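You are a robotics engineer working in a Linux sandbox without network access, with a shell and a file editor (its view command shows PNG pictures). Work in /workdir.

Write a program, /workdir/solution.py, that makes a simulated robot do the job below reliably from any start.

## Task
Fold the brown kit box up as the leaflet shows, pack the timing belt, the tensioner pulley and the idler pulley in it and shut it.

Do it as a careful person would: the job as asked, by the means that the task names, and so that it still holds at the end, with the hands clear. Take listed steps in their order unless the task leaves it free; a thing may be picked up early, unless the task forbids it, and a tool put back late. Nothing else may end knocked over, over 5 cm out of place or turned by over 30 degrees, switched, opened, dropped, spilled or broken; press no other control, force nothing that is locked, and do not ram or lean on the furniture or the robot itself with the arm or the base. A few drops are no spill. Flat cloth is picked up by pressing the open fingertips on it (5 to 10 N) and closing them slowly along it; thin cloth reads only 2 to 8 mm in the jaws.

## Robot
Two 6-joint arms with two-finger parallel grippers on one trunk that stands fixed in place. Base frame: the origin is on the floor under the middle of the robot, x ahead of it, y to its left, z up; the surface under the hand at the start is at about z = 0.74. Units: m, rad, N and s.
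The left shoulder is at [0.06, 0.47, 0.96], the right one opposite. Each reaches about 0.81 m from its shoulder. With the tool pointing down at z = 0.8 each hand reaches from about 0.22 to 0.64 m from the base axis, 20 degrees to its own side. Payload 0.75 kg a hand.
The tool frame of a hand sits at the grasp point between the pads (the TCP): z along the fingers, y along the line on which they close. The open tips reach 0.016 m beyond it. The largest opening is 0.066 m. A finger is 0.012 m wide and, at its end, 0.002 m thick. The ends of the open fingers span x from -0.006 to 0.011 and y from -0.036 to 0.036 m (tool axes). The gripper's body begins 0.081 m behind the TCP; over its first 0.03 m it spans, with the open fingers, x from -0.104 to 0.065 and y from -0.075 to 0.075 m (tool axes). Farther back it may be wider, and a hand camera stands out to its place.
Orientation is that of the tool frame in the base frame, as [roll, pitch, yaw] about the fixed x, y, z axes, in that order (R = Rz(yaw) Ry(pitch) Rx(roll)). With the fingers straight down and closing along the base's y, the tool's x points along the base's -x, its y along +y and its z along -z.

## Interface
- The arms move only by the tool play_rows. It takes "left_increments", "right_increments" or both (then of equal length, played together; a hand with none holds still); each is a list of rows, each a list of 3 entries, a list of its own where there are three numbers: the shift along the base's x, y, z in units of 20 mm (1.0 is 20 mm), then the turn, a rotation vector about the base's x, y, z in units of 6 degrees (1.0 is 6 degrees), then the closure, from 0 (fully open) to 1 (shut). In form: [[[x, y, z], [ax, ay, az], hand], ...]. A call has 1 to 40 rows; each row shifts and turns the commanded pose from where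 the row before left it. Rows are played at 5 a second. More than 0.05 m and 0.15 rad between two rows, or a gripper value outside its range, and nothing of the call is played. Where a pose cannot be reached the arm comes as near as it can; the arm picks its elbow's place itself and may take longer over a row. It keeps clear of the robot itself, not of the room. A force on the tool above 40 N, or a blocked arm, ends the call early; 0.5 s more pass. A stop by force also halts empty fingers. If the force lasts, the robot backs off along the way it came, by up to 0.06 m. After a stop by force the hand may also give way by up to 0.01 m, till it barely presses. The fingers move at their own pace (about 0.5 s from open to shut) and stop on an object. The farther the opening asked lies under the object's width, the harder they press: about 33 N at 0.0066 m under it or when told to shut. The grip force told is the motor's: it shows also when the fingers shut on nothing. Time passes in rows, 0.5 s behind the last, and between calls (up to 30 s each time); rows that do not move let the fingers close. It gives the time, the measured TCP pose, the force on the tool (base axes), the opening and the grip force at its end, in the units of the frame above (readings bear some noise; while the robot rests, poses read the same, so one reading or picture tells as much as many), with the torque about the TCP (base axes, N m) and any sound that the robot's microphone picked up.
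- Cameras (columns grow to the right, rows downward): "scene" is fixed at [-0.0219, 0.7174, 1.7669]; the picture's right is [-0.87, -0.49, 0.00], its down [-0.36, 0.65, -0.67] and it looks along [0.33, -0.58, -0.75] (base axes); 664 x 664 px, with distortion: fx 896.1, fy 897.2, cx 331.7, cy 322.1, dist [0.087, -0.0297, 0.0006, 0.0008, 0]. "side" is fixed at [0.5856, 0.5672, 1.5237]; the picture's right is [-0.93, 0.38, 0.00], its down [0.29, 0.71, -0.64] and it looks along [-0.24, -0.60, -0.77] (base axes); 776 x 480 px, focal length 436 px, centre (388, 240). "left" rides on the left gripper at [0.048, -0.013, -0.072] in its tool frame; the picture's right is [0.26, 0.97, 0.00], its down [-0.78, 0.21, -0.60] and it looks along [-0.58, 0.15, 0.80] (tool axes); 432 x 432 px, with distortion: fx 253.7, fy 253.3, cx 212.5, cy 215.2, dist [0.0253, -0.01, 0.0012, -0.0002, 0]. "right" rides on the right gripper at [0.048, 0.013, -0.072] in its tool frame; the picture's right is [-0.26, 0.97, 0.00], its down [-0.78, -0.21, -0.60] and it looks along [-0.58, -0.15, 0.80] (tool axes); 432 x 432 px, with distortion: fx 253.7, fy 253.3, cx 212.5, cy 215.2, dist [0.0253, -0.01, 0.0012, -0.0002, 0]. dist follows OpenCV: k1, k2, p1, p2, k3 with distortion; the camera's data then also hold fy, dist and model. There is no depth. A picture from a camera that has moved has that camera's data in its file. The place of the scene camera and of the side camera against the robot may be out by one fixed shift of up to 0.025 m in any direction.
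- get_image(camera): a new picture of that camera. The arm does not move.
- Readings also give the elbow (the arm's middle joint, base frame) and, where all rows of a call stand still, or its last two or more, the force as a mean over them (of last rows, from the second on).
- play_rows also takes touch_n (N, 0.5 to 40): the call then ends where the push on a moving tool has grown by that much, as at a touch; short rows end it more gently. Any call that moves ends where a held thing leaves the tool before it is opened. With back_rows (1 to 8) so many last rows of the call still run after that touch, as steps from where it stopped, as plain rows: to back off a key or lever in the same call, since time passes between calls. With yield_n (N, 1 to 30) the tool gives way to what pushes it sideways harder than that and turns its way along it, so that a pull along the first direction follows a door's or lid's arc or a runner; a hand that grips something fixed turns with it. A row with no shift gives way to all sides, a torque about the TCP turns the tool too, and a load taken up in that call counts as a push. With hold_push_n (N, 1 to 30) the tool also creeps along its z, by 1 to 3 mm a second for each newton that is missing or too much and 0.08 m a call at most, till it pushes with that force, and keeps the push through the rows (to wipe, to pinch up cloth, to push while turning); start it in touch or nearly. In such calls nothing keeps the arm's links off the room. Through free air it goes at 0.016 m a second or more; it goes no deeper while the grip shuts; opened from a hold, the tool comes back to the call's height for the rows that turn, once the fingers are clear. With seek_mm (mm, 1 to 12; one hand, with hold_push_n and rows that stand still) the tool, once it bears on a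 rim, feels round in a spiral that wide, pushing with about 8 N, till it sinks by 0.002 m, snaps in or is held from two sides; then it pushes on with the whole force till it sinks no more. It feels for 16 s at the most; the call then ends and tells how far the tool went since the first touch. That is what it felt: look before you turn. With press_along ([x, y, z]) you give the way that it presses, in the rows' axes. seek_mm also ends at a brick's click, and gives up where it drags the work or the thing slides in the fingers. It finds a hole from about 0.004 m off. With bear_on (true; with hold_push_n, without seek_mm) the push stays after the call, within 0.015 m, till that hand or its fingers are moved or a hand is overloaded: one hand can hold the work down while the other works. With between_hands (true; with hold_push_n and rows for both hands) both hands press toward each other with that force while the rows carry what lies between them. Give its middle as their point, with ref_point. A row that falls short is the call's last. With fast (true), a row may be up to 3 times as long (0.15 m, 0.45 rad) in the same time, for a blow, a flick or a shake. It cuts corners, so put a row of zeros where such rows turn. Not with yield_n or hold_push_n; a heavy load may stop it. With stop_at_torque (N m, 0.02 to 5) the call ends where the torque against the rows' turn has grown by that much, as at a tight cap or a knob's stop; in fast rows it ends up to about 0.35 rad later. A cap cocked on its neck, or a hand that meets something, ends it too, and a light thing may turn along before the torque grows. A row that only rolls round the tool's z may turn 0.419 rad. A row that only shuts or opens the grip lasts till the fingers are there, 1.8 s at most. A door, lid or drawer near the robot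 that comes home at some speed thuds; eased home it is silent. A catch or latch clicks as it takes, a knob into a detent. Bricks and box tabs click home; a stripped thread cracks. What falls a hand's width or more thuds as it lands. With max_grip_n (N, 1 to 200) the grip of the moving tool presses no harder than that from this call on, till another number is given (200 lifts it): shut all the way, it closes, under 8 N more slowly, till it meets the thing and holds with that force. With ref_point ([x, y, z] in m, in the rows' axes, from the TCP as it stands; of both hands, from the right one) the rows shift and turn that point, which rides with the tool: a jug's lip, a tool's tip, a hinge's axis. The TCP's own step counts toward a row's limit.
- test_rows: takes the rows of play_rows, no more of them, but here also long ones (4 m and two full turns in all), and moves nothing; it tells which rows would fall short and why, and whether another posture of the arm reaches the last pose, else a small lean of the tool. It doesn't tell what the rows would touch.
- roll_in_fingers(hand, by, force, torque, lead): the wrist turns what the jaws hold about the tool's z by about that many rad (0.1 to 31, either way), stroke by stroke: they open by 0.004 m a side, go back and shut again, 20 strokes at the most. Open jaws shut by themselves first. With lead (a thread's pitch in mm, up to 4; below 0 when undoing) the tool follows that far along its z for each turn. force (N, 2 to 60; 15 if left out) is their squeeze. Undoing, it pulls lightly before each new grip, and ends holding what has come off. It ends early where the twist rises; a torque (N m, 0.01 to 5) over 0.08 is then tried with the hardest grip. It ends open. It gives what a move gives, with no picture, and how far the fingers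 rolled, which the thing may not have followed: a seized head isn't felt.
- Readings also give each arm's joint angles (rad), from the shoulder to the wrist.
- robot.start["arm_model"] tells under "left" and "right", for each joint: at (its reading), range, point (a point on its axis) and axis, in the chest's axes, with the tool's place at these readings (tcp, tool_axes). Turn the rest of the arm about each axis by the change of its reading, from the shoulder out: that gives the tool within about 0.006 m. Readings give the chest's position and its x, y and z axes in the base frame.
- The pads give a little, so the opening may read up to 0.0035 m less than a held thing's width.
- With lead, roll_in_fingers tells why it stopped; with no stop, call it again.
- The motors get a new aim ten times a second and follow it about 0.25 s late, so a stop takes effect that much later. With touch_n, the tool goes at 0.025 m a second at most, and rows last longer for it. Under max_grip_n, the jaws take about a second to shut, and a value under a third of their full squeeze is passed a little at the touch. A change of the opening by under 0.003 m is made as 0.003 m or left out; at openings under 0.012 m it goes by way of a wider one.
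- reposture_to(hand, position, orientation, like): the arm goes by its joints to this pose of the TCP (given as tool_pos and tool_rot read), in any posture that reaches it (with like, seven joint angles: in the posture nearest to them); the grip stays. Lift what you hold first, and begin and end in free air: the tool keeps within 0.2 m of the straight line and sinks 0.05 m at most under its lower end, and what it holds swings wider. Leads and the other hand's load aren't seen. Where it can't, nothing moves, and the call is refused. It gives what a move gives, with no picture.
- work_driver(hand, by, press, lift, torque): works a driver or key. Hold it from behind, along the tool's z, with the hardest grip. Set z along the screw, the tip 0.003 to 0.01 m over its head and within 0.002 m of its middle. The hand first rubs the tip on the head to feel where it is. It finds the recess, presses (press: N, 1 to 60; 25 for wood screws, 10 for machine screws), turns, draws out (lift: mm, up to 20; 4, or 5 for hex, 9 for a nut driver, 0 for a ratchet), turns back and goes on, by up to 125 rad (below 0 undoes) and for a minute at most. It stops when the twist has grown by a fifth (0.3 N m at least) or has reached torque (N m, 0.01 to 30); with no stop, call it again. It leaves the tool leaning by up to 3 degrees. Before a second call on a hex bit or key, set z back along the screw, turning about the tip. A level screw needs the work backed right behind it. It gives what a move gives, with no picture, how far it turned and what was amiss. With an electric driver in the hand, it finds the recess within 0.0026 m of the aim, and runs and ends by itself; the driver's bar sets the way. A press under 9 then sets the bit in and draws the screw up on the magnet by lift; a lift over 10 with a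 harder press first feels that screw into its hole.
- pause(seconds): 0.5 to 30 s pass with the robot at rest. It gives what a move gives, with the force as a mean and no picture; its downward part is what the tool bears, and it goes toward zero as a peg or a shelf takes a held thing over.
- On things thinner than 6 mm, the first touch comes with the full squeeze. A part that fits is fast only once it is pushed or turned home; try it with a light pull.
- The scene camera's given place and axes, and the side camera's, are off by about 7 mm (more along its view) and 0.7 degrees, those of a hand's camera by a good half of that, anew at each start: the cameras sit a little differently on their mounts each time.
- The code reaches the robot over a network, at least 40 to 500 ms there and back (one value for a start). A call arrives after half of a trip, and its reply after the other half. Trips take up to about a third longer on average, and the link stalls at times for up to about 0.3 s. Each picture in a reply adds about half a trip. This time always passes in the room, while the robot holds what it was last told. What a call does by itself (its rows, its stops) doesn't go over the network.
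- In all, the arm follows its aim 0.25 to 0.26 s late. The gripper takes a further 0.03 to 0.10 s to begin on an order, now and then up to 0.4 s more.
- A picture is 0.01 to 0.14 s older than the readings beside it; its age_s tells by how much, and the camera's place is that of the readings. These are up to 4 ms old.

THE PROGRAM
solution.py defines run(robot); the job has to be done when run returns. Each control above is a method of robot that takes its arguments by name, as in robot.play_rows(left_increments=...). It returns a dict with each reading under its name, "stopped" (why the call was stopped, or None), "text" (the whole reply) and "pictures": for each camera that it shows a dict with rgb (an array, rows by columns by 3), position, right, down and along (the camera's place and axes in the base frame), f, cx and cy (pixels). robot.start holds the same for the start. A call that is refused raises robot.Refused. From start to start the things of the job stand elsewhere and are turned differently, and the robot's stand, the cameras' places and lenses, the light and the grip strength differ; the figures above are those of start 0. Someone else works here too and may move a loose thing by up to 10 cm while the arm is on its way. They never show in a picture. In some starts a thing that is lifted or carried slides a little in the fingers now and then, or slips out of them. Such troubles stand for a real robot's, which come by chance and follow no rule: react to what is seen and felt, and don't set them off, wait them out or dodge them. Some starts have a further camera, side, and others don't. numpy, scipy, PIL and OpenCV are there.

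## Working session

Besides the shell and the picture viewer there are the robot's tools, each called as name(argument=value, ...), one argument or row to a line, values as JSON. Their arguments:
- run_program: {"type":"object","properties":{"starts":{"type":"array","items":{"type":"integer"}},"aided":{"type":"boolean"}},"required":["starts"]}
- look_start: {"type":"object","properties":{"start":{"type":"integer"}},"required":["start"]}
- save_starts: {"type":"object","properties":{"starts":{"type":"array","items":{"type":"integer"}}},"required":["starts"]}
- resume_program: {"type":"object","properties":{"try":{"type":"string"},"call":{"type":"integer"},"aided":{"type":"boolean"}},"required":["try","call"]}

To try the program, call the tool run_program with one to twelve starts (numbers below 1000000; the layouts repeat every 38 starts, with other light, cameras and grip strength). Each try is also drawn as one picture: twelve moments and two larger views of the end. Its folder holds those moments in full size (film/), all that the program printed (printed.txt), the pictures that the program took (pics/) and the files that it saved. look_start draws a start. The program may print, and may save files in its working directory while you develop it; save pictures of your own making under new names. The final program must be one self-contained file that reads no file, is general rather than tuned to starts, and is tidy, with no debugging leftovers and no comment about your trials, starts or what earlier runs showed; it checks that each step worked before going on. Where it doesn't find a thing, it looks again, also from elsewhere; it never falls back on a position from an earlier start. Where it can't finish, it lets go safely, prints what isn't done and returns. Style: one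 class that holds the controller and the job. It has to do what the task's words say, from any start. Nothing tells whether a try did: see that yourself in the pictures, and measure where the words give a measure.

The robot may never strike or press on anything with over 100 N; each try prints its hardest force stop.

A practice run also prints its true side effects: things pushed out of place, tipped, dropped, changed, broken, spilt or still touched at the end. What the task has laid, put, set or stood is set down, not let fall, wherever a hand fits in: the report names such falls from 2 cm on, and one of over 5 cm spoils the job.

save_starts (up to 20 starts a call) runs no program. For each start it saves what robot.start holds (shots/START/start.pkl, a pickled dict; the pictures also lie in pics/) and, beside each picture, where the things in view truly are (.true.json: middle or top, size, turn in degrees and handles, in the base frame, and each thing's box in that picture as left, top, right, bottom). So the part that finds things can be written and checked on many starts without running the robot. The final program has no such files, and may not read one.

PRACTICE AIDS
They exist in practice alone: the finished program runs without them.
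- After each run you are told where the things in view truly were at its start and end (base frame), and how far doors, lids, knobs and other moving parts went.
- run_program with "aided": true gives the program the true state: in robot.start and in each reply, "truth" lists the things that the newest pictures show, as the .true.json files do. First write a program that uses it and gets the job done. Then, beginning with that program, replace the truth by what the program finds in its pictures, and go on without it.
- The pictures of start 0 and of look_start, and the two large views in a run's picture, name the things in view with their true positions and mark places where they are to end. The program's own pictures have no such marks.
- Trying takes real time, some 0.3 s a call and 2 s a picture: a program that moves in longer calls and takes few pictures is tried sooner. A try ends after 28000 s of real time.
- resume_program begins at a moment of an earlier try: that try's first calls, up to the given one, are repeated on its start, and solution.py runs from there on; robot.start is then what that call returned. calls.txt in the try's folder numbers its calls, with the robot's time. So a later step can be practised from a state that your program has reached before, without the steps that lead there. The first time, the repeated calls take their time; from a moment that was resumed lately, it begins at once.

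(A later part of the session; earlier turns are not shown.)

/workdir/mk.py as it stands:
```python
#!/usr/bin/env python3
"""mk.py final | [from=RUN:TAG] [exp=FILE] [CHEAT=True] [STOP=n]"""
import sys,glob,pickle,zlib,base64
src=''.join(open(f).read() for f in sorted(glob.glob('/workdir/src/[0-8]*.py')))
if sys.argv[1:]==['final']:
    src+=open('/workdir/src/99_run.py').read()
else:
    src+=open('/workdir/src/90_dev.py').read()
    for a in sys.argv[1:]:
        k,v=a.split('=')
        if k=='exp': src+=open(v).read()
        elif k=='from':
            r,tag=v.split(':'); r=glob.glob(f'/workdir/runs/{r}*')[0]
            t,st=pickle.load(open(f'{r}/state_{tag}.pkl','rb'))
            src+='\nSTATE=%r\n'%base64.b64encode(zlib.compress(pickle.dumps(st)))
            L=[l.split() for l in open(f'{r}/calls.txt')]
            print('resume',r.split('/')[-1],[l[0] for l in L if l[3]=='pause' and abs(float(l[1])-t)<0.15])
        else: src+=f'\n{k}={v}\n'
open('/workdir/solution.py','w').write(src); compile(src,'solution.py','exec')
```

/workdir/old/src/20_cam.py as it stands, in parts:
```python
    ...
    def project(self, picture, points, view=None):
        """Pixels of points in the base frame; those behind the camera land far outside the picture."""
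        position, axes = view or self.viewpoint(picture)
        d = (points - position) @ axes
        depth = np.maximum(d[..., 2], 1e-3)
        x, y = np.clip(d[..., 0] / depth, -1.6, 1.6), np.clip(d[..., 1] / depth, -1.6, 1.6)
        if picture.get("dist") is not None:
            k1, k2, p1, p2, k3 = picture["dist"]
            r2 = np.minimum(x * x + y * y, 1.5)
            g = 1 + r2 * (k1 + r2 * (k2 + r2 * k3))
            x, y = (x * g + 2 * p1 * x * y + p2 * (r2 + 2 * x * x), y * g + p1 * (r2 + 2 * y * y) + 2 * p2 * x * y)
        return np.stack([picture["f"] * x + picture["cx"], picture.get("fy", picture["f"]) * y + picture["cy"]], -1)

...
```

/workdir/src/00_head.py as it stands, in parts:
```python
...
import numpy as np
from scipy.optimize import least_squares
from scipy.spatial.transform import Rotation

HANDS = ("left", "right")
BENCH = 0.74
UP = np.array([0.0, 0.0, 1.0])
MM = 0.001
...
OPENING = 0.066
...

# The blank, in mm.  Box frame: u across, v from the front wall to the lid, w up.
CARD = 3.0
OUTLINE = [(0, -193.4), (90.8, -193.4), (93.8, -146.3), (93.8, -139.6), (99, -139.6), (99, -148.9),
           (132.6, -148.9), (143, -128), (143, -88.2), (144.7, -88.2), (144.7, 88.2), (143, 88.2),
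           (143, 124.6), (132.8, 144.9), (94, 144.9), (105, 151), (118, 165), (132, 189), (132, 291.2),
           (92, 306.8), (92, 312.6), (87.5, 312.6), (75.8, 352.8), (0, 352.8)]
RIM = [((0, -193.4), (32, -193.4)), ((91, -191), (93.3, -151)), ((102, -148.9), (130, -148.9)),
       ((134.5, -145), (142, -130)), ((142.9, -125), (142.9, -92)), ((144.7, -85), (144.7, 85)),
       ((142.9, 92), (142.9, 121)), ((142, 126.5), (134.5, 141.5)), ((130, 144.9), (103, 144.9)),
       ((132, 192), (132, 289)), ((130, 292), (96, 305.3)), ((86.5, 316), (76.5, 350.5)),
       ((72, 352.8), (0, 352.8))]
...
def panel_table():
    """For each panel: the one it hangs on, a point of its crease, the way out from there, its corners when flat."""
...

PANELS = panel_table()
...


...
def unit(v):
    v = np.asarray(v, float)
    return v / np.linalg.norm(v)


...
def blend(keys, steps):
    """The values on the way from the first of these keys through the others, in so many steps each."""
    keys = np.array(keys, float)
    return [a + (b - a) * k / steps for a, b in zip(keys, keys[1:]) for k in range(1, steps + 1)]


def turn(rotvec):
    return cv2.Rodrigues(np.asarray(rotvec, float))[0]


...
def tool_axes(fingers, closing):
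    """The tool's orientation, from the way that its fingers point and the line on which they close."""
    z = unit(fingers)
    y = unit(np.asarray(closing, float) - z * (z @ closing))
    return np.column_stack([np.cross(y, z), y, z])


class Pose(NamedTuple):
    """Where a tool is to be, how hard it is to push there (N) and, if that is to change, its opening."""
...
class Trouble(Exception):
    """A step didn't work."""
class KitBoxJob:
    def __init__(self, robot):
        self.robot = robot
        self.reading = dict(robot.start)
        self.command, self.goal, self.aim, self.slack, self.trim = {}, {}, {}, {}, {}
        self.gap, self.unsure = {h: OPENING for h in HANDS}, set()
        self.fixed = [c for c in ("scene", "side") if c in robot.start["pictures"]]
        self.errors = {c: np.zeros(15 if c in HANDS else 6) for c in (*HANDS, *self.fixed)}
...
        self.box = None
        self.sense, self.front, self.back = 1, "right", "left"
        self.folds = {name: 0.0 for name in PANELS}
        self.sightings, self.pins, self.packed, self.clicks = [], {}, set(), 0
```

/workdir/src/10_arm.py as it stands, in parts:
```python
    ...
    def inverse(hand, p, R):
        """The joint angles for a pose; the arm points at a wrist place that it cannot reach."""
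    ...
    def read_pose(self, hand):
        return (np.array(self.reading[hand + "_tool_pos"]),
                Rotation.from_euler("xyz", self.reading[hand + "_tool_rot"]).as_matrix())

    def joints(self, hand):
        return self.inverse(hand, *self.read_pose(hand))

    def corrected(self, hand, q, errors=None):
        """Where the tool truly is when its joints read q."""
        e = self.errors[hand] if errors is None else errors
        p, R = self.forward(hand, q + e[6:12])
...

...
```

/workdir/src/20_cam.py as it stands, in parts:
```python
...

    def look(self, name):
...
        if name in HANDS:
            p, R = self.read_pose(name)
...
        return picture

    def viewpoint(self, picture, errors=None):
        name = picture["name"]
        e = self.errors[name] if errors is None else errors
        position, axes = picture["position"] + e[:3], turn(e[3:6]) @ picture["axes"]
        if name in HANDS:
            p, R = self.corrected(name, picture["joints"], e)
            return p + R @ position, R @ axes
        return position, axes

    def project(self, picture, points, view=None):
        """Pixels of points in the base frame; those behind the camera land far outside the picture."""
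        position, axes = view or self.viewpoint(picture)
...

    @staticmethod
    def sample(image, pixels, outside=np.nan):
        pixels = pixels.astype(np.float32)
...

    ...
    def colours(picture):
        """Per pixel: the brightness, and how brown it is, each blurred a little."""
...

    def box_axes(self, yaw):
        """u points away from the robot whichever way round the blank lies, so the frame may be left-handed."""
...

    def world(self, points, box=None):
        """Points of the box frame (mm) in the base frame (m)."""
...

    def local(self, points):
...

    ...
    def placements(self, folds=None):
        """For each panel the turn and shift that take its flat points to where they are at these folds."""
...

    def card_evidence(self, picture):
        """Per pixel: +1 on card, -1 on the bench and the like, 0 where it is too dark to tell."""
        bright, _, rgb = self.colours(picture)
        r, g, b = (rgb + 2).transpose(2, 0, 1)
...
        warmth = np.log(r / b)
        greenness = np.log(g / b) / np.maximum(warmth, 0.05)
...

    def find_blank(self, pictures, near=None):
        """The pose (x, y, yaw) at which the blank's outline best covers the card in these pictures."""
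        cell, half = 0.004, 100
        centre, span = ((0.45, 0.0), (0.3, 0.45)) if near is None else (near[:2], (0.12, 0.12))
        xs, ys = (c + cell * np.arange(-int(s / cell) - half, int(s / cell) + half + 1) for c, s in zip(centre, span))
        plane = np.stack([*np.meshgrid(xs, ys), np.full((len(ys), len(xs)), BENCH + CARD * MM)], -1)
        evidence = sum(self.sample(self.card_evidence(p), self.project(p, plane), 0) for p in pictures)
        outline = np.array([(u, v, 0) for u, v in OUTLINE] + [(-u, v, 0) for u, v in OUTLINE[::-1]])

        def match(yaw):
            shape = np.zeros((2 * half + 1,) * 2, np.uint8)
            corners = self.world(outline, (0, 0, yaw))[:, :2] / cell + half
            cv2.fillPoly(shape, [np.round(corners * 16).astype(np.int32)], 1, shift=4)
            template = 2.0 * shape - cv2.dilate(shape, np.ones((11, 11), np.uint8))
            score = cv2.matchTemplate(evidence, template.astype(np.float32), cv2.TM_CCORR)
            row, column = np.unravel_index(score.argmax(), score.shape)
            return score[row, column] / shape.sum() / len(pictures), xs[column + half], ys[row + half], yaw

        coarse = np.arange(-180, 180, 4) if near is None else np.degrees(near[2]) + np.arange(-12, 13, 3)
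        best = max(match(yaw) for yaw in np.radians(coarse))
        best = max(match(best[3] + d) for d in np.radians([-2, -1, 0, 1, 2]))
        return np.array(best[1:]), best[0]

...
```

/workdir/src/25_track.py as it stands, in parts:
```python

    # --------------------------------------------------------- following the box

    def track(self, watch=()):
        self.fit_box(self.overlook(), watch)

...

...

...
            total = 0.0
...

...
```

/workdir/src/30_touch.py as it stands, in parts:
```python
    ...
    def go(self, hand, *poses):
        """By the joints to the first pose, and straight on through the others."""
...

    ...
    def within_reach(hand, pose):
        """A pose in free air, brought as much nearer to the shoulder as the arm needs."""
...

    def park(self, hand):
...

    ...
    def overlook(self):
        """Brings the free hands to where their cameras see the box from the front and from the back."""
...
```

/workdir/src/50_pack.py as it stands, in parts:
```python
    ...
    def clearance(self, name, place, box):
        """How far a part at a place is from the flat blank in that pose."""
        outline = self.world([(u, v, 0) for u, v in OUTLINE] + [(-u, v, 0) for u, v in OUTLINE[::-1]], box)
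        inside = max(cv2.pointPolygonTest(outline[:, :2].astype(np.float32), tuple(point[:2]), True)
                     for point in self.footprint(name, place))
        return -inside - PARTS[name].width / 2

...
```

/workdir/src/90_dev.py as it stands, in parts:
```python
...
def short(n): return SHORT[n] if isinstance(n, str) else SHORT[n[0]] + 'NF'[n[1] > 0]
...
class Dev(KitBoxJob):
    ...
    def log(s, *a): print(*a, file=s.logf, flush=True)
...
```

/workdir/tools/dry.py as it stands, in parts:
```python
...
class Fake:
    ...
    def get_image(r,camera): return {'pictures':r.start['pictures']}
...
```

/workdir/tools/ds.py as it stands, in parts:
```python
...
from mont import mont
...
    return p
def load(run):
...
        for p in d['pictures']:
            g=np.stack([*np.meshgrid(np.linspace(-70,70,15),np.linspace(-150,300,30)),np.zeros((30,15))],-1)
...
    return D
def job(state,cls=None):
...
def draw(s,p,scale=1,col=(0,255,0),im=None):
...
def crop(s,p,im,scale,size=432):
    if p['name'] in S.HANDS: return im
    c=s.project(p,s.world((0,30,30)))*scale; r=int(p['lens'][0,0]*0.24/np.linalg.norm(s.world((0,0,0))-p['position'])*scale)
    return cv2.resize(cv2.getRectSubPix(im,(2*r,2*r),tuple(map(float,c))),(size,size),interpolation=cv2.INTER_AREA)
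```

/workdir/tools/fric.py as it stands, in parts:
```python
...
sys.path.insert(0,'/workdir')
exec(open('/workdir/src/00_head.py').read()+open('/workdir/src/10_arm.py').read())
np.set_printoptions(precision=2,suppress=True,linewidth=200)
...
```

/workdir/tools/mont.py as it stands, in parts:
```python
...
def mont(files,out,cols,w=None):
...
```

```bash
cd /workdir && python3 - <<'E'
import sys,re; sys.path.insert(0,'tools'); from sub import sub
s=open('src/20_cam.py').read()
a=s.index('    def look(self'); b=s.index('    def viewpoint')
s=s[:a]+'''    def look(self, name):
        """A new picture, freed of distortion; a hand's camera comes with the arm's joints and its place on the tool."""
        shot = self.robot.get_image(camera=name)["pictures"][name]
        lens = np.array([[shot["f"], 0, shot["cx"]], [0, shot.get("fy", shot["f"]), shot["cy"]], [0, 0, 1]])
        distortion = np.zeros(5) if shot.get("dist") is None else np.array(shot["dist"], float)
        picture = dict(name=name, lens=lens, rgb=cv2.undistort(np.ascontiguousarray(shot["rgb"]), lens, distortion),
                       position=np.array(shot["position"]), axes=np.column_stack([shot["right"], shot["down"], shot["along"]]))
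        if name in HANDS:
            p, R = self.read_pose(name)
            picture.update(joints=self.joints(name), position=R.T @ (picture["position"] - p), axes=R.T @ picture["axes"])
        return picture

'''+s[b:]
a=s.index('        d = (points - position) @ axes'); b=s.index('    @staticmethod\n    def sample')
s=s[:a]+'''        seen = (points - position) @ axes @ picture["lens"].T
        return seen[..., :2] / np.maximum(seen[..., 2:], 0.005) + 1e4 * (seen[..., 2:] < 0)

'''+s[b:]
a=s.index('    def card_evidence'); b=s.index('    def find_blank')
s=s[:a]+'''    def card_evidence(self, picture):
        """Per pixel: +1 on card, -1 on the bench and the like, 0 where it is too dark to tell."""
        bright, _, rgb = self.colours(picture)
        r, g, b = (rgb + 2).transpose(2, 0, 1)
        card_warmth, card_bright = self.card_colour[picture["name"]]
        warmth = np.log(r / b)
        greenness = np.log(g / b) / np.maximum(warmth, 0.05)
        card = np.clip((warmth - card_warmth + 0.24) / 0.1, -1, 1)
        card = np.where((card > 0) & ((greenness < 0.35) | (greenness > 0.8)), -1, card)
        lit = np.clip((bright / card_bright - 0.3) / np.where(card > 0, 0.4, 0.15), 0, 1)
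        return (card * lit).astype(np.float32)

'''+s[b:]
open('src/20_cam.py','w').write(s)
sub('00_head.py','''        self.box = None
''','''        self.card_colour = {c: (0.66, 150) for c in self.errors}
        self.box = None
''')
open('src/25_track.py','w').write('''
    # --------------------------------------------------------- following the box

    def track(self, watch=()):
        self.fit_box(self.overlook(), watch)

    def edge_evidence(self, picture):
        """Per pixel: how clear an edge there is, and which way it runs, as the tensor's entries xx, xy and yy."""
        light = np.log(self.colours(picture)[0] + 0.25 * self.card_colour[picture["name"]][1])
        gy, gx = np.gradient(light)
        tensor = np.dstack([gx * gx, gx * gy, gy * gy]) / (gx * gx + gy * gy + 0.04 ** 2)[..., None]
        return cv2.GaussianBlur(tensor.astype(np.float32), (0, 0), 1.2)

    def agreement_with(self, pictures):
        """A function of the box's pose and folds: how well its silhouette and its edges agree with these pictures."""
        views = [(p, self.viewpoint(p), self.card_evidence(p), self.edge_evidence(p)) for p in pictures]
        slabs, rims = [], []
        for *_, corners in PANELS.values():
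            slabs.append(np.array([(u, v, w) for u, v in corners for w in (0, CARD)]))
            rim = [corners[0]] + [point for a, b in zip(corners, np.roll(corners, -1, 0))
                                  for point in blend([a, b], int(np.ceil(np.linalg.norm(b - a) / 5)))]
            rims.append(np.c_[rim, np.full(len(rim), CARD / 2)])
        cuts = np.cumsum([len(points) for points in slabs + rims])[:-1]
        joined = np.concatenate([np.arange(len(rim)) < len(rim) - 1 for rim in rims])[:-1]

        def agreement(box, folds):
            placed = list(self.placements(folds).values())
            points = self.world(np.concatenate([p @ R.T + t for p, (R, t) in zip(slabs + rims, placed * 2)]), box)
            total = 0.0
            for picture, view, card, edges in views:
                pixels = self.project(picture, points, view).astype(np.float32)
                shape = np.zeros(card.shape, np.uint8)
                for slab in np.split(np.round(pixels * 16).astype(np.int32), cuts)[:len(slabs)]:
                    cv2.fillConvexPoly(shape, cv2.convexHull(slab), 1, shift=4)
                rim = pixels[cuts[len(slabs) - 1]:]
                dx, dy = np.diff(rim, axis=0).T
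                xx, xy, yy = self.sample(edges, (rim[None, 1:] + rim[None, :-1]) / 2, 0)[0].T
                across = ((xx - yy) * (dy * dy - dx * dx) - 4 * xy * dx * dy) / (np.hypot(dx, dy) + 0.5)
                total += cv2.mean(card, shape)[0] * cv2.countNonZero(shape) + EDGE_WEIGHT * across @ joined
            return total

        return agreement

    def fit_box(self, pictures, watch):
        """Finds the box's pose and folds in the pictures; the watched folds may have come out at any angle."""
        agreement, names = self.agreement_with(pictures), list(PANELS)[1:]
        units = np.r_[MM, MM, 0.007, np.ones(len(names))]
        start = np.r_[self.box, [self.folds[name] for name in names]] / units
        doubt = np.r_[[np.inf] * 3, [12 if name in watch else 3 for name in names]]
        axes = dict(zip(["x", "y", "yaw", *names], np.eye(len(start))))

        def score(x):
            change = np.log1p(((x - start) / doubt) ** 2).sum()
            return agreement(x[:3] * units[:3], dict(zip(names, x[3:]))) - CHANGE_COST * change

        def climb(x, ways, steps):
            best = score(x)
            for step in steps:
                for way in ways:
                    for sign in (1, -1):
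                        while (new := score(x + sign * step * way)) > best:
                            x, best = x + sign * step * way, new
            return x

        shifts = [axes["x"], axes["y"], axes["yaw"]]
        shifts.append(axes["yaw"] + 0.7 * (np.cos(self.box[2]) * axes["x"] + np.sin(self.box[2]) * axes["y"]))
        loose = [name for name in names if name in watch or abs(self.folds[name]) > 1]
        turns = [axes[name] for name in loose] + [axes[name] - 0.75 * axes[PANELS[name][0]] for name in loose if PANELS[name][0] in loose]
        x = climb(start, shifts, (30, 15, 15, 8, 4, 2))
        for _ in range(2):
            for name in watch:
                angles = np.arange(-72 if "ear" in name[0] else 0, 125, 3)
                x = max([x] + [x + axes[name] * (angle - x @ axes[name]) for angle in angles], key=score)
            x = climb(x, shifts + turns, (4, 2, 1))
        x = climb(x, shifts + turns, (1, 0.5, 0.5))
        self.box = x[:3] * units[:3]
        self.folds.update(zip(names, x[3:]))
''')
sub('00_head.py','''PANELS = panel_table()
''','''PANELS = panel_table()
EDGE_WEIGHT, CHANGE_COST = 2.5, 15.0
''')
sub('/workdir/tools/ds.py','''def load(run): return pickle.load(open(glob.glob(f'/workdir/runs/{run}*/pics.pkl')[0],'rb'))''','''def conv(p):
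    if 'lens' not in p:
        p['lens']=K=np.array([[p['f'],0,p['cx']],[0,p.get('fy',p['f']),p['cy']],[0,0,1]])
        p['rgb']=cv2.undistort(np.ascontiguousarray(p['rgb']),K,np.zeros(5) if p.get('dist') is None else np.array(p['dist'],float)); p['position']=np.array(p['position'])
    return p
def load(run):
    D=pickle.load(open(glob.glob(f'/workdir/runs/{run}*/pics.pkl')[0],'rb'))
    for d in D: [conv(p) for p in d['pictures']]
    if 'card_colour' not in D[0]['state']:
        d=D[0]; s=job(d['state']); s.box=d['box']; cc={}
        for p in d['pictures']:
            g=np.stack([*np.meshgrid(np.linspace(-70,70,15),np.linspace(-150,300,30)),np.zeros((30,15))],-1)
            v=s.sample(s.colours(p)[2]+2,s.project(p,s.world(g))).reshape(-1,3); v=v[v.max(1)>90]; cc[p['name']]=(np.median(np.log(v[:,0]/v[:,2])),np.median(v.max(1))) if len(v) else (0.66,150)
        for d in D: d['state']['card_colour']=cc
    return D''')
sub('/workdir/tools/ds.py',"r=int(p['f']*","r=int(p['lens'][0,0]*")
E
cat > tools/tt.py <<'E'
"""tt.py run [cams=..] [i,j]: tracker against truth"""
import sys,time; sys.path.insert(0,'/workdir/tools')
from ds import *
opt=dict(a.split('=') for a in sys.argv[1:] if '=' in a)
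for k in opt:
    if k.isupper(): setattr(S,k,eval(opt[k]))
tiles=[]; allp=[]; alla=[]
for run in [a for a in sys.argv[1:] if '=' not in a]:
    D=load(run); known={n:0.0 for n in S.PANELS}; K=[]
    for i,d in enumerate(D):
        for n in d['watch']: known[n]=np.nan
        known.update({n:a for n,a in d['folds'].items() if np.isfinite(a)}); K.append(dict(known))
    for i,d in enumerate(D):
        if 'i' in opt and str(i) not in opt['i'].split(','): continue
        s=job(d['state']); src=d; T=K[i]
        if 'fail' in opt:
            if not i or not d['watch']: continue
            src=D[i-1]; T=K[i-1]; s.box=src['box']+[0.002,-0.002,0.01]
        if 'shift' in opt: r=np.random.default_rng(i); a=r.uniform(0,6.28); s.box=s.box+[0.1*np.cos(a),0.1*np.sin(a),r.uniform(-.3,.3)]
        P=[p for p in src['pictures'] if p['name'] not in opt.get('no','').split(',')]; before=dict(s.folds)
        t=time.time(); s.fit_box(P,d['watch']); t=time.time()-t
        e=np.r_[s.local([*src['box'][:2],0.74])[:2]*-1,np.degrees(s.box[2]-src['box'][2])*s.sense]; allp.append(e)
        w=' '.join(f"{S.short(n)}{s.folds[n]:.0f}/{T[n]:.0f}" for n in d['watch']); alla+=[s.folds[n]-T[n] for n in d['watch']]
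        o=' '.join(f"{S.short(n)}{s.folds[n]:.0f}/{T[n]:.0f}" for n in list(S.PANELS)[1:] if n not in d['watch'] and abs(s.folds[n]-T[n])>3.5)
        if 'q' not in opt or np.abs(e).max()>3 or any(abs(s.folds[n]-T[n])>4 for n in d['watch']): print(f"{run} {i:2d} {d['step']:16s} {t:.1f}s",e.round(1),w,'|',o)
        if 'draw' in opt: tiles+=[crop(s,p,draw(s,p,2 if p['name'] not in S.HANDS else 1),2) for p in P]
print('pose mean',np.mean(allp,0).round(1),'sd',np.std(allp,0).round(1),'angles median',np.nanmedian(np.abs(alla)).round(1),'max',np.nanmax(np.abs(alla)).round(1))
if tiles: mont(tiles,'/workdir/v/a.png',4,432)
E
./mk.py CHEAT=True; python3 tools/tt.py 057 no=side
```

```text
057  0 1 clear_bench    0.3s [ 0.6 -1.  -0.6]  | 
057  1 1 clear_bench    0.3s [ 0.6 -1.  -0.6]  | 
057  2 1 clear_bench    0.3s [ 1.1 -0.9 -0.6]  | 
057  3 2 slide_blank    0.3s [ 0.2 -0.3 -0.2]  | 
057  4 3 pick_up_ear    0.4s [ 1.5 -1.  -0.4] feN24/nan | 
057  5 4 lift_side      0.6s [ 1.  0. -0.] sN24/25 feN37/35 | 
057  6 5 sweep_side     0.8s [ 0.5 -1.   0.4] sN92/92 feN-29/-27 beN-26/-28 | 
057  7 6 pick_up_ear    0.5s [ 0.  -0.5 -0.2] feF24/nan | 
057  8 7 lift_side      0.7s [ 1.  -1.  -0.4] sF28/25 feF26/nan | 
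057  9 8 sweep_side     0.9s [ 0.  -0.5 -0.6] sF83/83 feF-2/-3 beF1/-1 | 
057 10 9 turn_ear       0.6s [ 1.1 -0.9  0. ] feF80/80 | 
057 11 10 turn_ear      0.6s [ 0.6 -1.   0. ] feN82/81 | 
057 12 11 sweep_ear     0.6s [-0.3 -1.  -0.2] beF88/90 | 
057 13 12 sweep_ear     0.6s [ 0.2 -1.  -0.2] beN84/88 | 
057 14 13 lift_front    0.8s [ 0.5 -0.5  0. ] fw19/18 | beN83/88
057 15 14 roll_front    0.9s [1.  0.1 0. ] iw85/102 fw91/90 wt62/77 | feF86/90
057 16 15 raise_back    1.1s [ 0.3  2.2 -0.2] bw43/40 lid3/6 | wt70/80 iw104/99 feN84/90 feF85/90
057 17 16 turn_wing     1.0s [ 0.3  1.4 -0.8] wN80/80 | wt69/80 iw104/99 feN85/90 feF85/90
057 18 17 turn_wing     1.0s [ 0.9  2.  -0.2] wF82/80 | wt60/81 feN84/90 feF85/90
057 19 18 pinch_wing    1.2s [ 0.1 -1.2 -0.8] wF94/91 | fw94/90 wt64/81 iw123/98 flap3/-1 beN83/88 wN76/80 beF85/90
057 20 19 pinch_wing    1.1s [1.1 0.4 0.2] wN94/94 | wt75/81 feN85/90 feF86/90
057 21 20 bend_flap     1.1s [0.2 0.2 0. ] flap64/64 | wt75/81 feN86/90
057 22 21 pack          1.0s [0.5 0.  0. ]  | wt75/81 lid2/7 feN86/90 feF86/90
057 23 22 pack          1.0s [-0.  1.  0.]  | feN84/90
057 24 22 pack          1.0s [0.9 2.  0. ]  | iw113/98 feN82/90 feF96/90
057 25 23 pack          1.0s [ 0.6  0.  -0.2]  | lid3/7 feN84/90
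057 26 24 shut_lid      1.3s [-0.  -0.  -0.4] bw90/90 lid90/92 flap70/89 | iw108/98 feF85/90 wF83/91
pose mean [ 0.5 -0.1 -0.2] sd [0.4 1.  0.3] angles median 1.7 max 18.8
```

```bash
cd /workdir && python3 tools/tt.py 057 no=side fail=1 & cd /workdir && python3 tools/tt.py 057 058_start0 no=side shift=1 q=1 > /tmp/b.txt; wait; cat /tmp/b.txt; python3 tools/tt.py 058_start0 058_start16 058_start9 no=side
```

```text
057  4 3 pick_up_ear    0.6s [ 0.  -1.  -0.2] feN-2/0 | 
057  5 4 lift_side      0.6s [ 1.5 -0.5 -0.2] sN1/0 feN24/nan | 
057  6 5 sweep_side     0.8s [ 1.  0. -0.] sN24/25 feN37/35 beN1/0 | 
057  7 6 pick_up_ear    0.5s [1.  0.  0.4] feF0/0 | 
057  8 7 lift_side      0.7s [ 0.  -0.5 -0.2] sF1/0 feF24/nan | 
057  9 8 sweep_side     0.9s [ 1.  -0.5 -0.2] sF27/25 feF24/nan beF2/0 | 
057 10 9 turn_ear       0.6s [-0.  -0.  -0.6] feF-3/-3 | 
057 11 10 turn_ear      0.6s [ 1.1 -1.4 -0.2] feN-28/-27 | 
057 12 11 sweep_ear     0.6s [ 0.5 -0.5 -0. ] beF1/-1 | 
057 13 12 sweep_ear     0.6s [-0.3 -0.9 -0.2] beN-28/-28 | 
057 14 13 lift_front    0.6s [ 0.3 -0.8 -0.2] fw1/0 | 
057 15 14 roll_front    1.3s [ 0.7 -0.9  0.2] iw24/1 fw20/18 wt-24/1 | feN87/82 beN82/88
057 16 15 raise_back    0.9s [ 0.3  0.5 -0. ] bw2/0 lid-2/-0 | wt73/77 iw116/102 feF85/90
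057 17 16 turn_wing     1.0s [ 0.5  1.9 -0.2] wN4/0 | wt61/80 feN85/90 feF85/90
057 18 17 turn_wing     1.1s [-0.1  1.  -0.8] wF1/0 | wt60/80 feN86/90 feF85/90
057 19 18 pinch_wing    1.2s [ 0.1  2.8 -0.2] wF82/80 | wt61/81 feN84/90 feF83/90
057 20 19 pinch_wing    1.2s [-0.3  1.2 -0.6] wN78/80 | wt63/81 iw110/98
057 21 20 bend_flap     1.1s [ 0.8  0.8 -0. ] flap8/-1 | wt75/81 feN84/90 feF85/90
057 26 24 shut_lid      1.4s [ 2.   0.1 -0.4] bw0/38 lid51/7 flap26/64 | feN84/90 wN89/94
pose mean [ 0.5  0.1 -0.2] sd [0.6 1.  0.3] angles median 1.5 max 44.1
057 15 14 roll_front    1.0s [0.8 0.4 0. ] iw85/102 fw91/90 wt62/77 | feF85/90
057 26 24 shut_lid      1.3s [ 0.1  0.4 -0.5] bw91/90 lid90/92 flap70/89 | iw110/98 feN86/90 feF85/90 wF83/91
pose mean [ 0.6  0.  -0.1] sd [0.3 0.8 0.3] angles median 1.2 max 19.3
058_start0  0 1 clear_bench    0.2s [ 0.5  0.1 -0.5]  | 
058_start0  1 2 slide_blank    0.3s [ 0.9 -0.2  0.4]  | 
058_start0  2 2 slide_blank    0.3s [ 0.6 -0.2 -0.4]  | 
058_start0  3 3 pick_up_ear    0.4s [ 1.5  0.5 -0.4] feN22/nan | 
058_start0  4 4 lift_side      0.6s [1.  0.5 0.4] sN25/26 feN26/nan | 
058_start0  5 5 sweep_side     0.8s [1.  0.  0.2] sN95/95 feN-43/-43 beN-42/-43 | 
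058_start0  6 6 pick_up_ear    0.5s [ 1.   0.5 -0.4] feF20/nan | 
058_start0  7 7 lift_side      0.7s [1.  0.  0.4] sF24/24 feF27/nan | 
058_start0  8 8 sweep_side     0.9s [1.  0.6 0.6] sF84/85 feF-4/-4 beF-2/-6 | 
058_start0  9 9 turn_ear       0.6s [ 1.   0.1 -0.2] feF76/78 | 
058_start16  0 1 clear_bench    0.2s [-0.4 -1.  -1.2]  | 
058_start16  1 2 slide_blank    0.3s [2.  0.2 0. ]  | 
058_start16  2 2 slide_blank    0.3s [ 2.1  0.2 -0.6]  | 
058_start16  3 3 pick_up_ear    0.4s [ 1.5 -1.  -0.6] feN-0/nan | 
058_start16  4 4 lift_side      0.7s [ 2.1  0.5 -1. ] sN1/nan feN1/0 | 
058_start16  5 4 lift_side      0.7s [ 2.  0. -0.] sN0/-0 feN1/0 | 
058_start16  6 4 lift_side      0.7s [ 2.   0.1 -0.4] sN0/0 feN0/0 | 
058_start9  0 1 clear_bench    0.2s [-0.2 -0.4 -0.1]  | 
058_start9  1 2 slide_blank    0.3s [-0.2  0.3 -0.6]  | 
058_start9  2 2 slide_blank    0.3s [ 0.2 -1.2 -0.6]  | 
058_start9  3 3 pick_up_ear    0.4s [-0.  -1.5 -0.6] feN-1/nan | 
058_start9  4 4 lift_side      0.7s [-0.   0.5 -0. ] sN0/0 feN-1/0 | 
058_start9  5 4 lift_side      0.7s [ 0.4  0.  -0.6] sN0/0 feN0/0 | 
058_start9  6 4 lift_side      0.7s [ 0.3 -0.  -0.2] sN-1/-0 feN0/0 | 
pose mean [ 0.9 -0.1 -0.3] sd [0.8 0.6 0.4] angles median 0.5 max 3.3
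```

```bash
cd /workdir && python3 - <<'E'
import sys,re; sys.path.insert(0,'tools'); from sub import sub
s=open('src/20_cam.py').read()
a=s.index('    def find_blank')
s=s[:a]+'''    def find_blank(self):
        """The pose (x, y, yaw) at which the flat blank best covers the card that the fixed cameras see."""
        cell, half = 0.004, 100
        xs, ys = (np.arange(low - cell * half, high + cell * half, cell) for low, high in ((0.2, 0.7), (-0.45, 0.45)))
        plane = np.stack([*np.meshgrid(xs, ys), np.full((len(ys), len(xs)), BENCH + CARD * MM)], -1)
        evidence = sum(self.sample(self.card_evidence(p), self.project(p, plane), 0) for p in map(self.look, self.fixed))

        def match(yaw):
            shape = np.zeros((2 * half + 1,) * 2, np.uint8)
            corners = self.world(OUTLINE, (0, 0, yaw))[:, :2] / cell + half
            cv2.fillPoly(shape, [np.round(corners * 16).astype(np.int32)], 1, shift=4)
            template = 2.0 * shape - cv2.dilate(shape, np.ones((11, 11), np.uint8))
            score = cv2.matchTemplate(evidence, template.astype(np.float32), cv2.TM_CCORR)
            row, column = np.unravel_index(score.argmax(), score.shape)
            return score[row, column], xs[column + half], ys[row + half], yaw

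        yaw = max(map(match, np.radians(np.arange(-180, 180, 4))))[3]
        return np.array(max(map(match, yaw + np.radians(np.arange(-2, 3))))[1:])

    @staticmethod
    def rim_points():
        """Points along the flat blank's rim, and the outward direction at each."""
        points, outward = [], []
        for a, b in np.array(RIM, float):
            along = unit(b - a)
            for u, v in np.linspace(a, b, max(2, int(np.linalg.norm(b - a) / 6))):
                points += [(s * u, v, CARD) for s in (1, -1)]
                outward += [(s * along[1], -along[0], 0) for s in (1, -1)]
        return np.array(points), np.array(outward)

    def trace_rim(self, picture, box, view, radius):
        """Where the card ends, within so many pixels of the rim: (points of the rim, their pixels, its normal there)."""
        bright, brown, _ = self.colours(picture)
        points, outward = self.rim_points()
        facing = (outward @ self.box_axes(box[2]).T * (view[0] - self.world(points, box))).sum(1) > 0
        points = points - np.outer(facing, UP * CARD / 2)
        pixel, beyond, along = (self.project(picture, self.world(points + d, box), view)
                                for d in (0, outward, np.cross(UP, outward)))
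        normal = (along - pixel)[:, ::-1] * [1, -1]
        normal /= np.linalg.norm(normal, axis=1, keepdims=True) + 1e-9
        normal *= np.sign(((beyond - pixel) * normal).sum(1))[:, None]
        offsets = np.arange(-radius - 4, radius + 4.01, 0.5)
        line = pixel[:, None] + normal[:, None] * offsets[:, None]
        profile, light = self.sample(brown, line), self.sample(bright, line)
        drop = np.nan_to_num(profile[:, 6:-10] - profile[:, 10:-6])
        i, k = np.arange(len(points)), drop[:, 1:-1].argmax(1) + 1
        curve = np.minimum(drop[i, k - 1] - 2 * drop[i, k] + drop[i, k + 1], -1e-6)
        offset = offsets[k + 8] + np.clip(0.25 * (drop[i, k - 1] - drop[i, k + 1]) / curve, -1, 1)
        seen = (drop[i, k] > 12) & (light[i, k + 16] > 0.33 * light[i, k]) & (profile[i, k + 16] < 0.4 * profile[i, k])
        return points[seen], (pixel + normal * offset[:, None])[seen], normal[seen]

    # --------------------------------------------------------------- calibration

    def survey(self, height):
        """Looks at the flat blank from both hands at about that height, to learn where they truly are."""
        before = self.find_blank()
        pictures = [self.look(name) for name in self.fixed]
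        middle = np.clip(self.world((0, 60, 0), before), (0.38, -0.04, 0), (0.44, 0.04, 1))
        for hand, m in (("right", -1), ("left", 1)):
            self.gap[hand] = OPENING
            for place, lean, roll in SURVEY:
                R = tool_axes((lean[0], m * lean[1], -1), (-np.sin(m * roll), np.cos(roll), 0))
                self.go(hand, self.within_reach(hand, Pose(middle + np.multiply(place, (1, m, 1)) + height * UP, R)))
                pictures.append(self.look(hand))
            self.park(hand)
        self.box = self.find_blank()
        if np.any(np.abs(self.box - before) > (0.009, 0.009, 0.04)):
            raise Trouble("the blank has moved")
        self.sightings.append((self.box, pictures))
        self.calibrate()
        for hand in HANDS:
            self.goal[hand] = Pose(*self.corrected(hand, self.aim[hand]))

    def calibrate(self):
        """Fits the errors of all cameras and joints, and the blank's poses, to the pictures of all surveys together:
        first roughly by the card's area, then finely by its rim."""
        x = np.concatenate([*self.errors.values(), *(box for box, _ in self.sightings)])
        parts = np.split(np.arange(len(x)), np.cumsum([len(e) for e in self.errors.values()] + [3] * len(self.sightings)))
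        own, poses = dict(zip(self.errors, parts)), parts[len(self.errors):-1]
        views = [(picture, np.r_[pose, own[picture["name"]]])
                 for pose, (_, pictures) in zip(poses, self.sightings) for picture in pictures]
        rim, outward = self.rim_points()
        band = rim[::2] + outward[::2] * np.arange(-26, 27, 4)[:, None, None]
        evidence = [self.card_evidence(picture) for picture, _ in views]

        def cover(x):
            seen = sum(self.sample(card, self.project(p, self.world(band, x[i[:3]]), self.viewpoint(p, x[i[3:]])), 0)
                       for (p, i), card in zip(views, evidence))
            return seen[:7].sum() - seen[7:].sum()

        axes = np.eye(len(x))
        ways = [*axes[poses[-1]] * [[1], [1], [4]]]
        if len(poses) == 1:
            ways += [way for name, i in own.items() for way in (3 * axes[i[9:12]] if name in HANDS else axes[i[:2]])]
        x = climb(cover, x, ways, MM * np.array([12, 12, 6, 6, 3, 3]))
        doubt = np.concatenate([ERROR_SIZES[name in HANDS] for name in own] + [np.ones(3 * len(poses))])
        for radius in (12, 12, 8, 6, 4, 3, 3, 3):
            normal, pull, counts = np.diag(0.25 / doubt ** 2), -0.25 * x / doubt ** 2, dict.fromkeys(own, 0)
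            for picture, i in views:
                points, pixels, across = self.trace_rim(picture, x[i[:3]], self.viewpoint(picture, x[i[3:]]), radius)
                miss, *nudged = [((self.project(picture, self.world(points, y[:3]), self.viewpoint(picture, y[3:])) - pixels)
                                  * across).sum(1) for y in x[i] + np.eye(len(i) + 1, len(i), -1) * 1e-5]
                slope = (np.array(nudged) - miss) / 1e-5
                weight = 25 / max(len(miss), 25) / (1 + (3 * miss / radius) ** 2)
                normal[np.ix_(i, i)] += slope * weight @ slope.T
                pull[i] -= slope * weight @ miss
                counts[picture["name"]] += np.sum(np.abs(miss) < 1.5) >= 20
            x = x + np.linalg.solve(normal, pull)
        if min(counts[hand] for hand in HANDS) < 4:
            self.sightings.pop()
            raise Trouble("the hands' cameras don't see the blank's rim")
        self.errors, self.box = {name: x[i] for name, i in own.items()}, x[poses[-1]]
        self.sightings = [(x[i], pictures) for i, (_, pictures) in zip(poses, self.sightings)]
        for name in own:
            self.learn_colour([picture for picture in self.sightings[-1][1] if picture["name"] == name])

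    def learn_colour(self, pictures):
        """Notes how warm and how bright the card looks to the camera that took these pictures."""
        inside = self.world(np.stack([*np.meshgrid(range(-80, 81, 10), range(-180, 301, 10)), np.zeros((49, 17))], -1))
        rgb = np.concatenate([self.sample(self.colours(p)[2], self.project(p, inside), 0)[self.sample(
            self.card_evidence(p), self.project(p, inside), 0) > 0.5] for p in pictures])
        if len(rgb) > 50:
            self.card_colour[pictures[0]["name"]] = np.median(np.log(rgb[:, 0] / rgb[:, 2])), np.median(rgb[:, 0])
'''
open('src/20_cam.py','w').write(s)
sub('00_head.py','''from scipy.optimize import least_squares
''','')
sub('00_head.py','''OUTLINE = [(0''','''HALF = [(0''')
sub('00_head.py','''           (132.6''','''        (132.6''');sub('00_head.py','''           (143, 124.6)''','''        (143, 124.6)''');sub('00_head.py','''           (92, 306.8), (92, 312.6), (87.5, 312.6), (75.8, 352.8), (0, 352.8)]
''','''        (92, 306.8), (92, 312.6), (87.5, 312.6), (75.8, 352.8), (0, 352.8)]
OUTLINE = [(u, v, 0) for u, v in HALF] + [(-u, v, 0) for u, v in HALF[::-1]]
''')
sub('50_pack.py','self.world([(u, v, 0) for u, v in OUTLINE] + [(-u, v, 0) for u, v in OUTLINE[::-1]], box)','self.world(OUTLINE, box)')
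sub('00_head.py','''# The blank, in mm.''','''# How far a fixed camera may be out (shift, turn), and a hand's (shift and turn on the tool, six joints, shoulder).
ERROR_SIZES = np.repeat([0.02, 0.015], 3), np.repeat([0.006, 0.01, 0.012, 0.03, 0.002], 3)
# The left hand's views of the blank, mirrored for the right one: place, lean of the fingers, roll.
SURVEY = (((-0.04, 0.16, 0.07), (0.0, -0.1), 0.0), ((-0.02, 0.12, 0.01), (0.0, -0.5), 1.3),
          ((-0.09, 0.14, 0.03), (-0.3, -0.3), 0.6), ((0.00, 0.13, 0.00), (0.4, -0.1), -0.9),
          ((-0.03, 0.10, 0.03), (0.1, -0.3), -1.8), ((-0.05, 0.12, 0.01), (0.2, -0.1), -3.1))

# The blank, in mm.''')
sub('00_head.py','''def turn(rotvec):''','''def climb(score, x, ways, steps):
    """Raises a score by steps of these sizes along these ways."""
    best = score(x)
    for step in steps:
        for way in ways:
            for sign in (1, -1):
                while (new := score(x + sign * step * way)) > best:
                    x, best = x + sign * step * way, new
    return x


def turn(rotvec):''')
s=open('src/25_track.py').read()
a=s.index('    def fit_box')
s=s[:a]+'''    def fit_box(self, pictures, watch, former):
        """Finds the box's pose and folds in the pictures.  The watched folds may have come out as expected, have
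        stayed as they were, or be at any other angle."""
        agreement, names = self.agreement_with(pictures), list(PANELS)[1:]
        units = np.r_[MM, MM, 0.007, np.ones(len(names))]
        expected, unchanged = (np.r_[self.box, [folds[name] for name in names]] / units for folds in (self.folds, former))
        doubt = np.r_[[np.inf] * 3, [12 if name in watch else 3 for name in names]]
        axes = dict(zip(["x", "y", "yaw", *names], np.eye(len(units))))
        shifts = [axes["x"], axes["y"], axes["yaw"],
                  axes["yaw"] + 0.7 * (np.cos(self.box[2]) * axes["x"] + np.sin(self.box[2]) * axes["y"])]
        loose = [name for name in names if (name in watch or abs(self.folds[name]) > 2) and name not in self.locked]
        turns = [axes[name] for name in loose]
        turns += [axes[name] - 0.75 * axes[PANELS[name][0]] for name in loose if PANELS[name][0] in loose]

        def score(x):
            change = np.log1p((np.minimum(np.abs(x - expected), np.abs(x - unchanged)) / doubt) ** 2).sum()
            return agreement(x[:3] * units[:3], dict(zip(names, x[3:]))) - CHANGE_COST * change

        x = max((climb(score, x, shifts, (30, 15, 15, 8, 4, 2)) for x in (expected, unchanged)), key=score)
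        for _ in range(2):
            for name in watch:
                angles = np.arange(-72 if "ear" in name[0] else 0, 125, 3)
                x = max([x] + [x + axes[name] * (angle - x @ axes[name]) for angle in angles], key=score)
            x = climb(score, x, shifts + turns, (8, 4, 2, 1))
        x = climb(score, x, shifts + turns, (1, 0.5, 0.5))
        self.box = x[:3] * units[:3]
        self.folds.update(zip(names, x[3:]))
'''
s=s.replace('''    def track(self, watch=()):
        self.fit_box(self.overlook(), watch)

''','')
open('src/25_track.py','w').write(s)
sub('00_head.py','''self.sightings, self.pins, self.packed, self.clicks = [], {}, set(), 0''','''self.sightings, self.pins, self.locked, self.packed, self.clicks = [], {}, set(), set(), 0''')
E
./mk.py CHEAT=True
cat > tools/tc.py <<'E'
"""calibration on saved survey pictures"""
import sys,time,json; sys.path.insert(0,'/workdir/tools')
from ds import *
np.set_printoptions(precision=1,suppress=True,linewidth=200)
def surveys(run):
    r=glob.glob(f'/workdir/runs/{run}*')[0]
    try: return pickle.load(open(r+'/survey.pkl','rb'))
    except FileNotFoundError: pass
    D=load(run); mount={p['name']:p for p in D[0]['pictures']}; P=[]
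    for c in ('scene','side','right','left'):
        for f in sorted(glob.glob(f'{r}/pics/*_{c}.json'))[1:7 if c in S.HANDS else 2]:
            p=json.load(open(f)); p.update(name=c,rgb=cv2.imread(f[:-4]+'png')[...,::-1],axes=np.column_stack([p['right'],p['down'],p['along']])); conv(p)
            if c in S.HANDS:
                u,_,vt=np.linalg.svd(p['axes']@mount[c]['axes'].T); R=u@vt; p.update(joints=S.KitBoxJob.inverse(c,p['position']-R@mount[c]['position'],R),position=mount[c]['position'],axes=mount[c]['axes'])
            P.append(p)
    return [(None,P)]
def fresh():
    return S.KitBoxJob(type('R',(),{'start':{'pictures':{'scene':0,'side':0}}}))
def calib(run,only=None):
    s=fresh()
    for k,(_,P) in enumerate(surveys(run)):
        if only is not None and k not in only: continue
        s.look=lambda n:[p for p in P if p['name']==n][0]; s.box=s.find_blank(); s.sightings.append((s.box,P)); s.calibrate()
    return s
def tips(s,hand):
    P=[p for _,Q in s.sightings for p in Q if p['name']==hand]
    m=np.max([cv2.GaussianBlur(p['rgb'].max(2).astype(np.float32),(0,0),0.7) for p in P],0); dark=(m<0.62*s.card_colour[hand][1]).astype(np.uint8); dark[:60]=0; dark[:,:5]=0; dark[:,-5:]=0
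    n,lab,st,_=cv2.connectedComponentsWithStats(dark); out=[]
    e=s.errors[hand]; pos,ax=P[0]['position']+e[:3],S.turn(e[3:6])@P[0]['axes']
    for k in np.argsort(-st[1:,4])[:2]+1:
        yy,xx=np.nonzero(lab==k); ray=np.c_[xx,yy,np.ones(len(xx))]@np.linalg.inv(P[0]['lens']).T@ax.T; Q=(pos+ray*((0.016-pos[2])/ray[:,2:]))*1e3
        i=(Q[:,0]-0.8*np.abs(Q[:,1])).argmax(); out.append(Q[i,:2])
    return np.concatenate(sorted(out,key=lambda q:q[1]))
if __name__=='__main__':
  for run in sys.argv[1:]:
    t=time.time(); s=calib(run); print(run,f'{time.time()-t:.1f}s',s.box*[1e3,1e3,57.3],{k:np.round(v,2).tolist() for k,v in s.card_colour.items()})
    for h in S.HANDS:
        res=[]
        for box,P in s.sightings:
            for p in P:
                if p['name']==h:
                    v=s.viewpoint(p); pts,px,nn=s.trace_rim(p,box,v,4); m=((s.project(p,s.world(pts,box),v)-px)*nn).sum(1); res.append(f'{len(m)}:{np.median(np.abs(m)):.1f}')
        print('  ',h,s.errors[h]*1e3,'tips',tips(s,h),' '.join(res))
E
python3 tools/tc.py 057 058_start0 058_start16 058_start5 058_start9
```

```text
057 1.6s [431.4 -92.3  -3.7] {'left': [0.6600000262260437, 138.22000122070312], 'right': [0.7099999785423279, 143.5500030517578], 'scene': [0.6899999976158142, 146.1999969482422], 'side': [0.7099999785423279, 129.58999633789062]}
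   left [ -1.9   1.3  -1.4  -3.4  -1.2  -5.6  -6.9  -3.5  -0.5  -2.    3.8 -49.7  -0.5   3.2  -1.8] tips [  7.  -32.5   7.2  33.9] 60:0.2 59:0.2 76:0.2 61:0.1 75:0.1 33:0.1
   right [ -1.5   0.5   8.9   0.9  -3.2  -0.   -4.6   4.9 -11.1  21.1  37.4   0.8   0.8  -2.9  -0.3] tips [  7.6 -31.9   7.6  35.2] 55:0.2 50:0.1 64:0.1 65:0.2 96:0.1 32:0.1
058_start0 1.5s [ 471.7   12.1 -169.6] {'left': [0.6800000071525574, 136.32000732421875], 'right': [0.75, 162.69000244140625], 'scene': [0.7599999904632568, 147.32000732421875], 'side': [0.7099999785423279, 150.13999938964844]}
   left [ -1.4   0.    1.5  -6.7   4.6  -2.4  15.1  -0.2   1.  -52.2  22.2 -22.2   1.1   1.3   0.9] tips [  7.9 -34.    8.6  33.1] 59:0.1 45:0.1 63:0.2 72:0.2 99:0.1 28:0.2
   right [ -5.5  -2.8   2.4  -4.5  -1.9  -3.   11.6  -8.5   7.1 -35.   12.1 -28.6  -1.   -1.6  -3.2] tips [  7.1 -34.8   6.7  32. ] 82:0.1 68:0.2 82:0.1 66:0.1 80:0.1 25:0.1
058_start16 1.4s [ 381.4 -243.5   -2.7] {'left': [0.7900000214576721, 144.74000549316406], 'right': [0.6700000166893005, 151.89999389648438], 'scene': [0.699999988079071, 174.69000244140625], 'side': [0.5899999737739563, 154.8000030517578]}
   left [ -5.4   0.9   0.3   5.2 -10.    0.3 -12.1  -0.8   7.9  30.3  -7.5   2.5  -0.1  -2.3   0.6] tips [  7.2 -32.7   7.9  33.6] 50:0.2 45:0.1 48:0.1 77:0.1 91:0.2 41:0.1
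   right [  0.3   5.1   0.3   3.9  -1.8   4.8  12.3  10.3   1.1 -69.3  22.   49.8   0.1   2.5   4.1] tips [  8.6 -31.5   9.   34.7] 43:0.2 26:0.3 64:0.3 53:0.1 73:0.1 13:0.2
058_start5 1.3s [407.4 -10.6  38.3] {'left': [0.7200000286102295, 145.83999633789062], 'right': [0.6700000166893005, 150.2899932861328], 'scene': [0.6600000262260437, 161.92999267578125], 'side': [0.6800000071525574, 154.50999450683594]}
   left [ -1.1   2.9   1.6  -6.3   3.2  -2.1 -24.3  -2.1   7.6 112.    0.8 -15.4  -0.2  -1.9  -1.6] tips [  7.8 -33.5   8.   33.2] 50:0.2 31:0.2 31:0.1 65:0.3 84:0.3 12:0.2
   right [ -8.8   1.9   0.3  -0.5  -5.2  -7.3   0.8   0.6  -5.2  23.  -14.6 -60.9   0.3   1.6  -1. ] tips [  6.3 -35.    6.9  32.4] 64:0.2 39:0.2 56:0.1 52:0.1 68:0.2 28:0.1
058_start9 1.4s [422.1  12.6  26.8] {'left': [0.6299999952316284, 176.02999877929688], 'right': [0.6499999761581421, 185.8699951171875], 'scene': [0.5600000023841858, 169.97999572753906], 'side': [0.6399999856948853, 182.5500030517578]}
   left [ -1.7   1.1  -4.4  -1.   -1.4  -4.5  -2.   -5.    3.   -2.6   0.7 -39.7  -0.4   2.   -1.9] tips [  8.  -33.5   8.4  32.8] 45:0.2 52:0.1 45:0.2 60:0.1 85:0.1 12:0.1
   right [ -2.2   3.1   0.7   1.5  -2.8   1.2 -20.8   4.3  -1.1  48.5  23.5  15.4   0.6  -2.1   1.6] tips [  7.6 -33.    7.4  33.2] 53:0.1 45:0.1 53:0.2 50:0.1 87:0.1 40:0.1
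```

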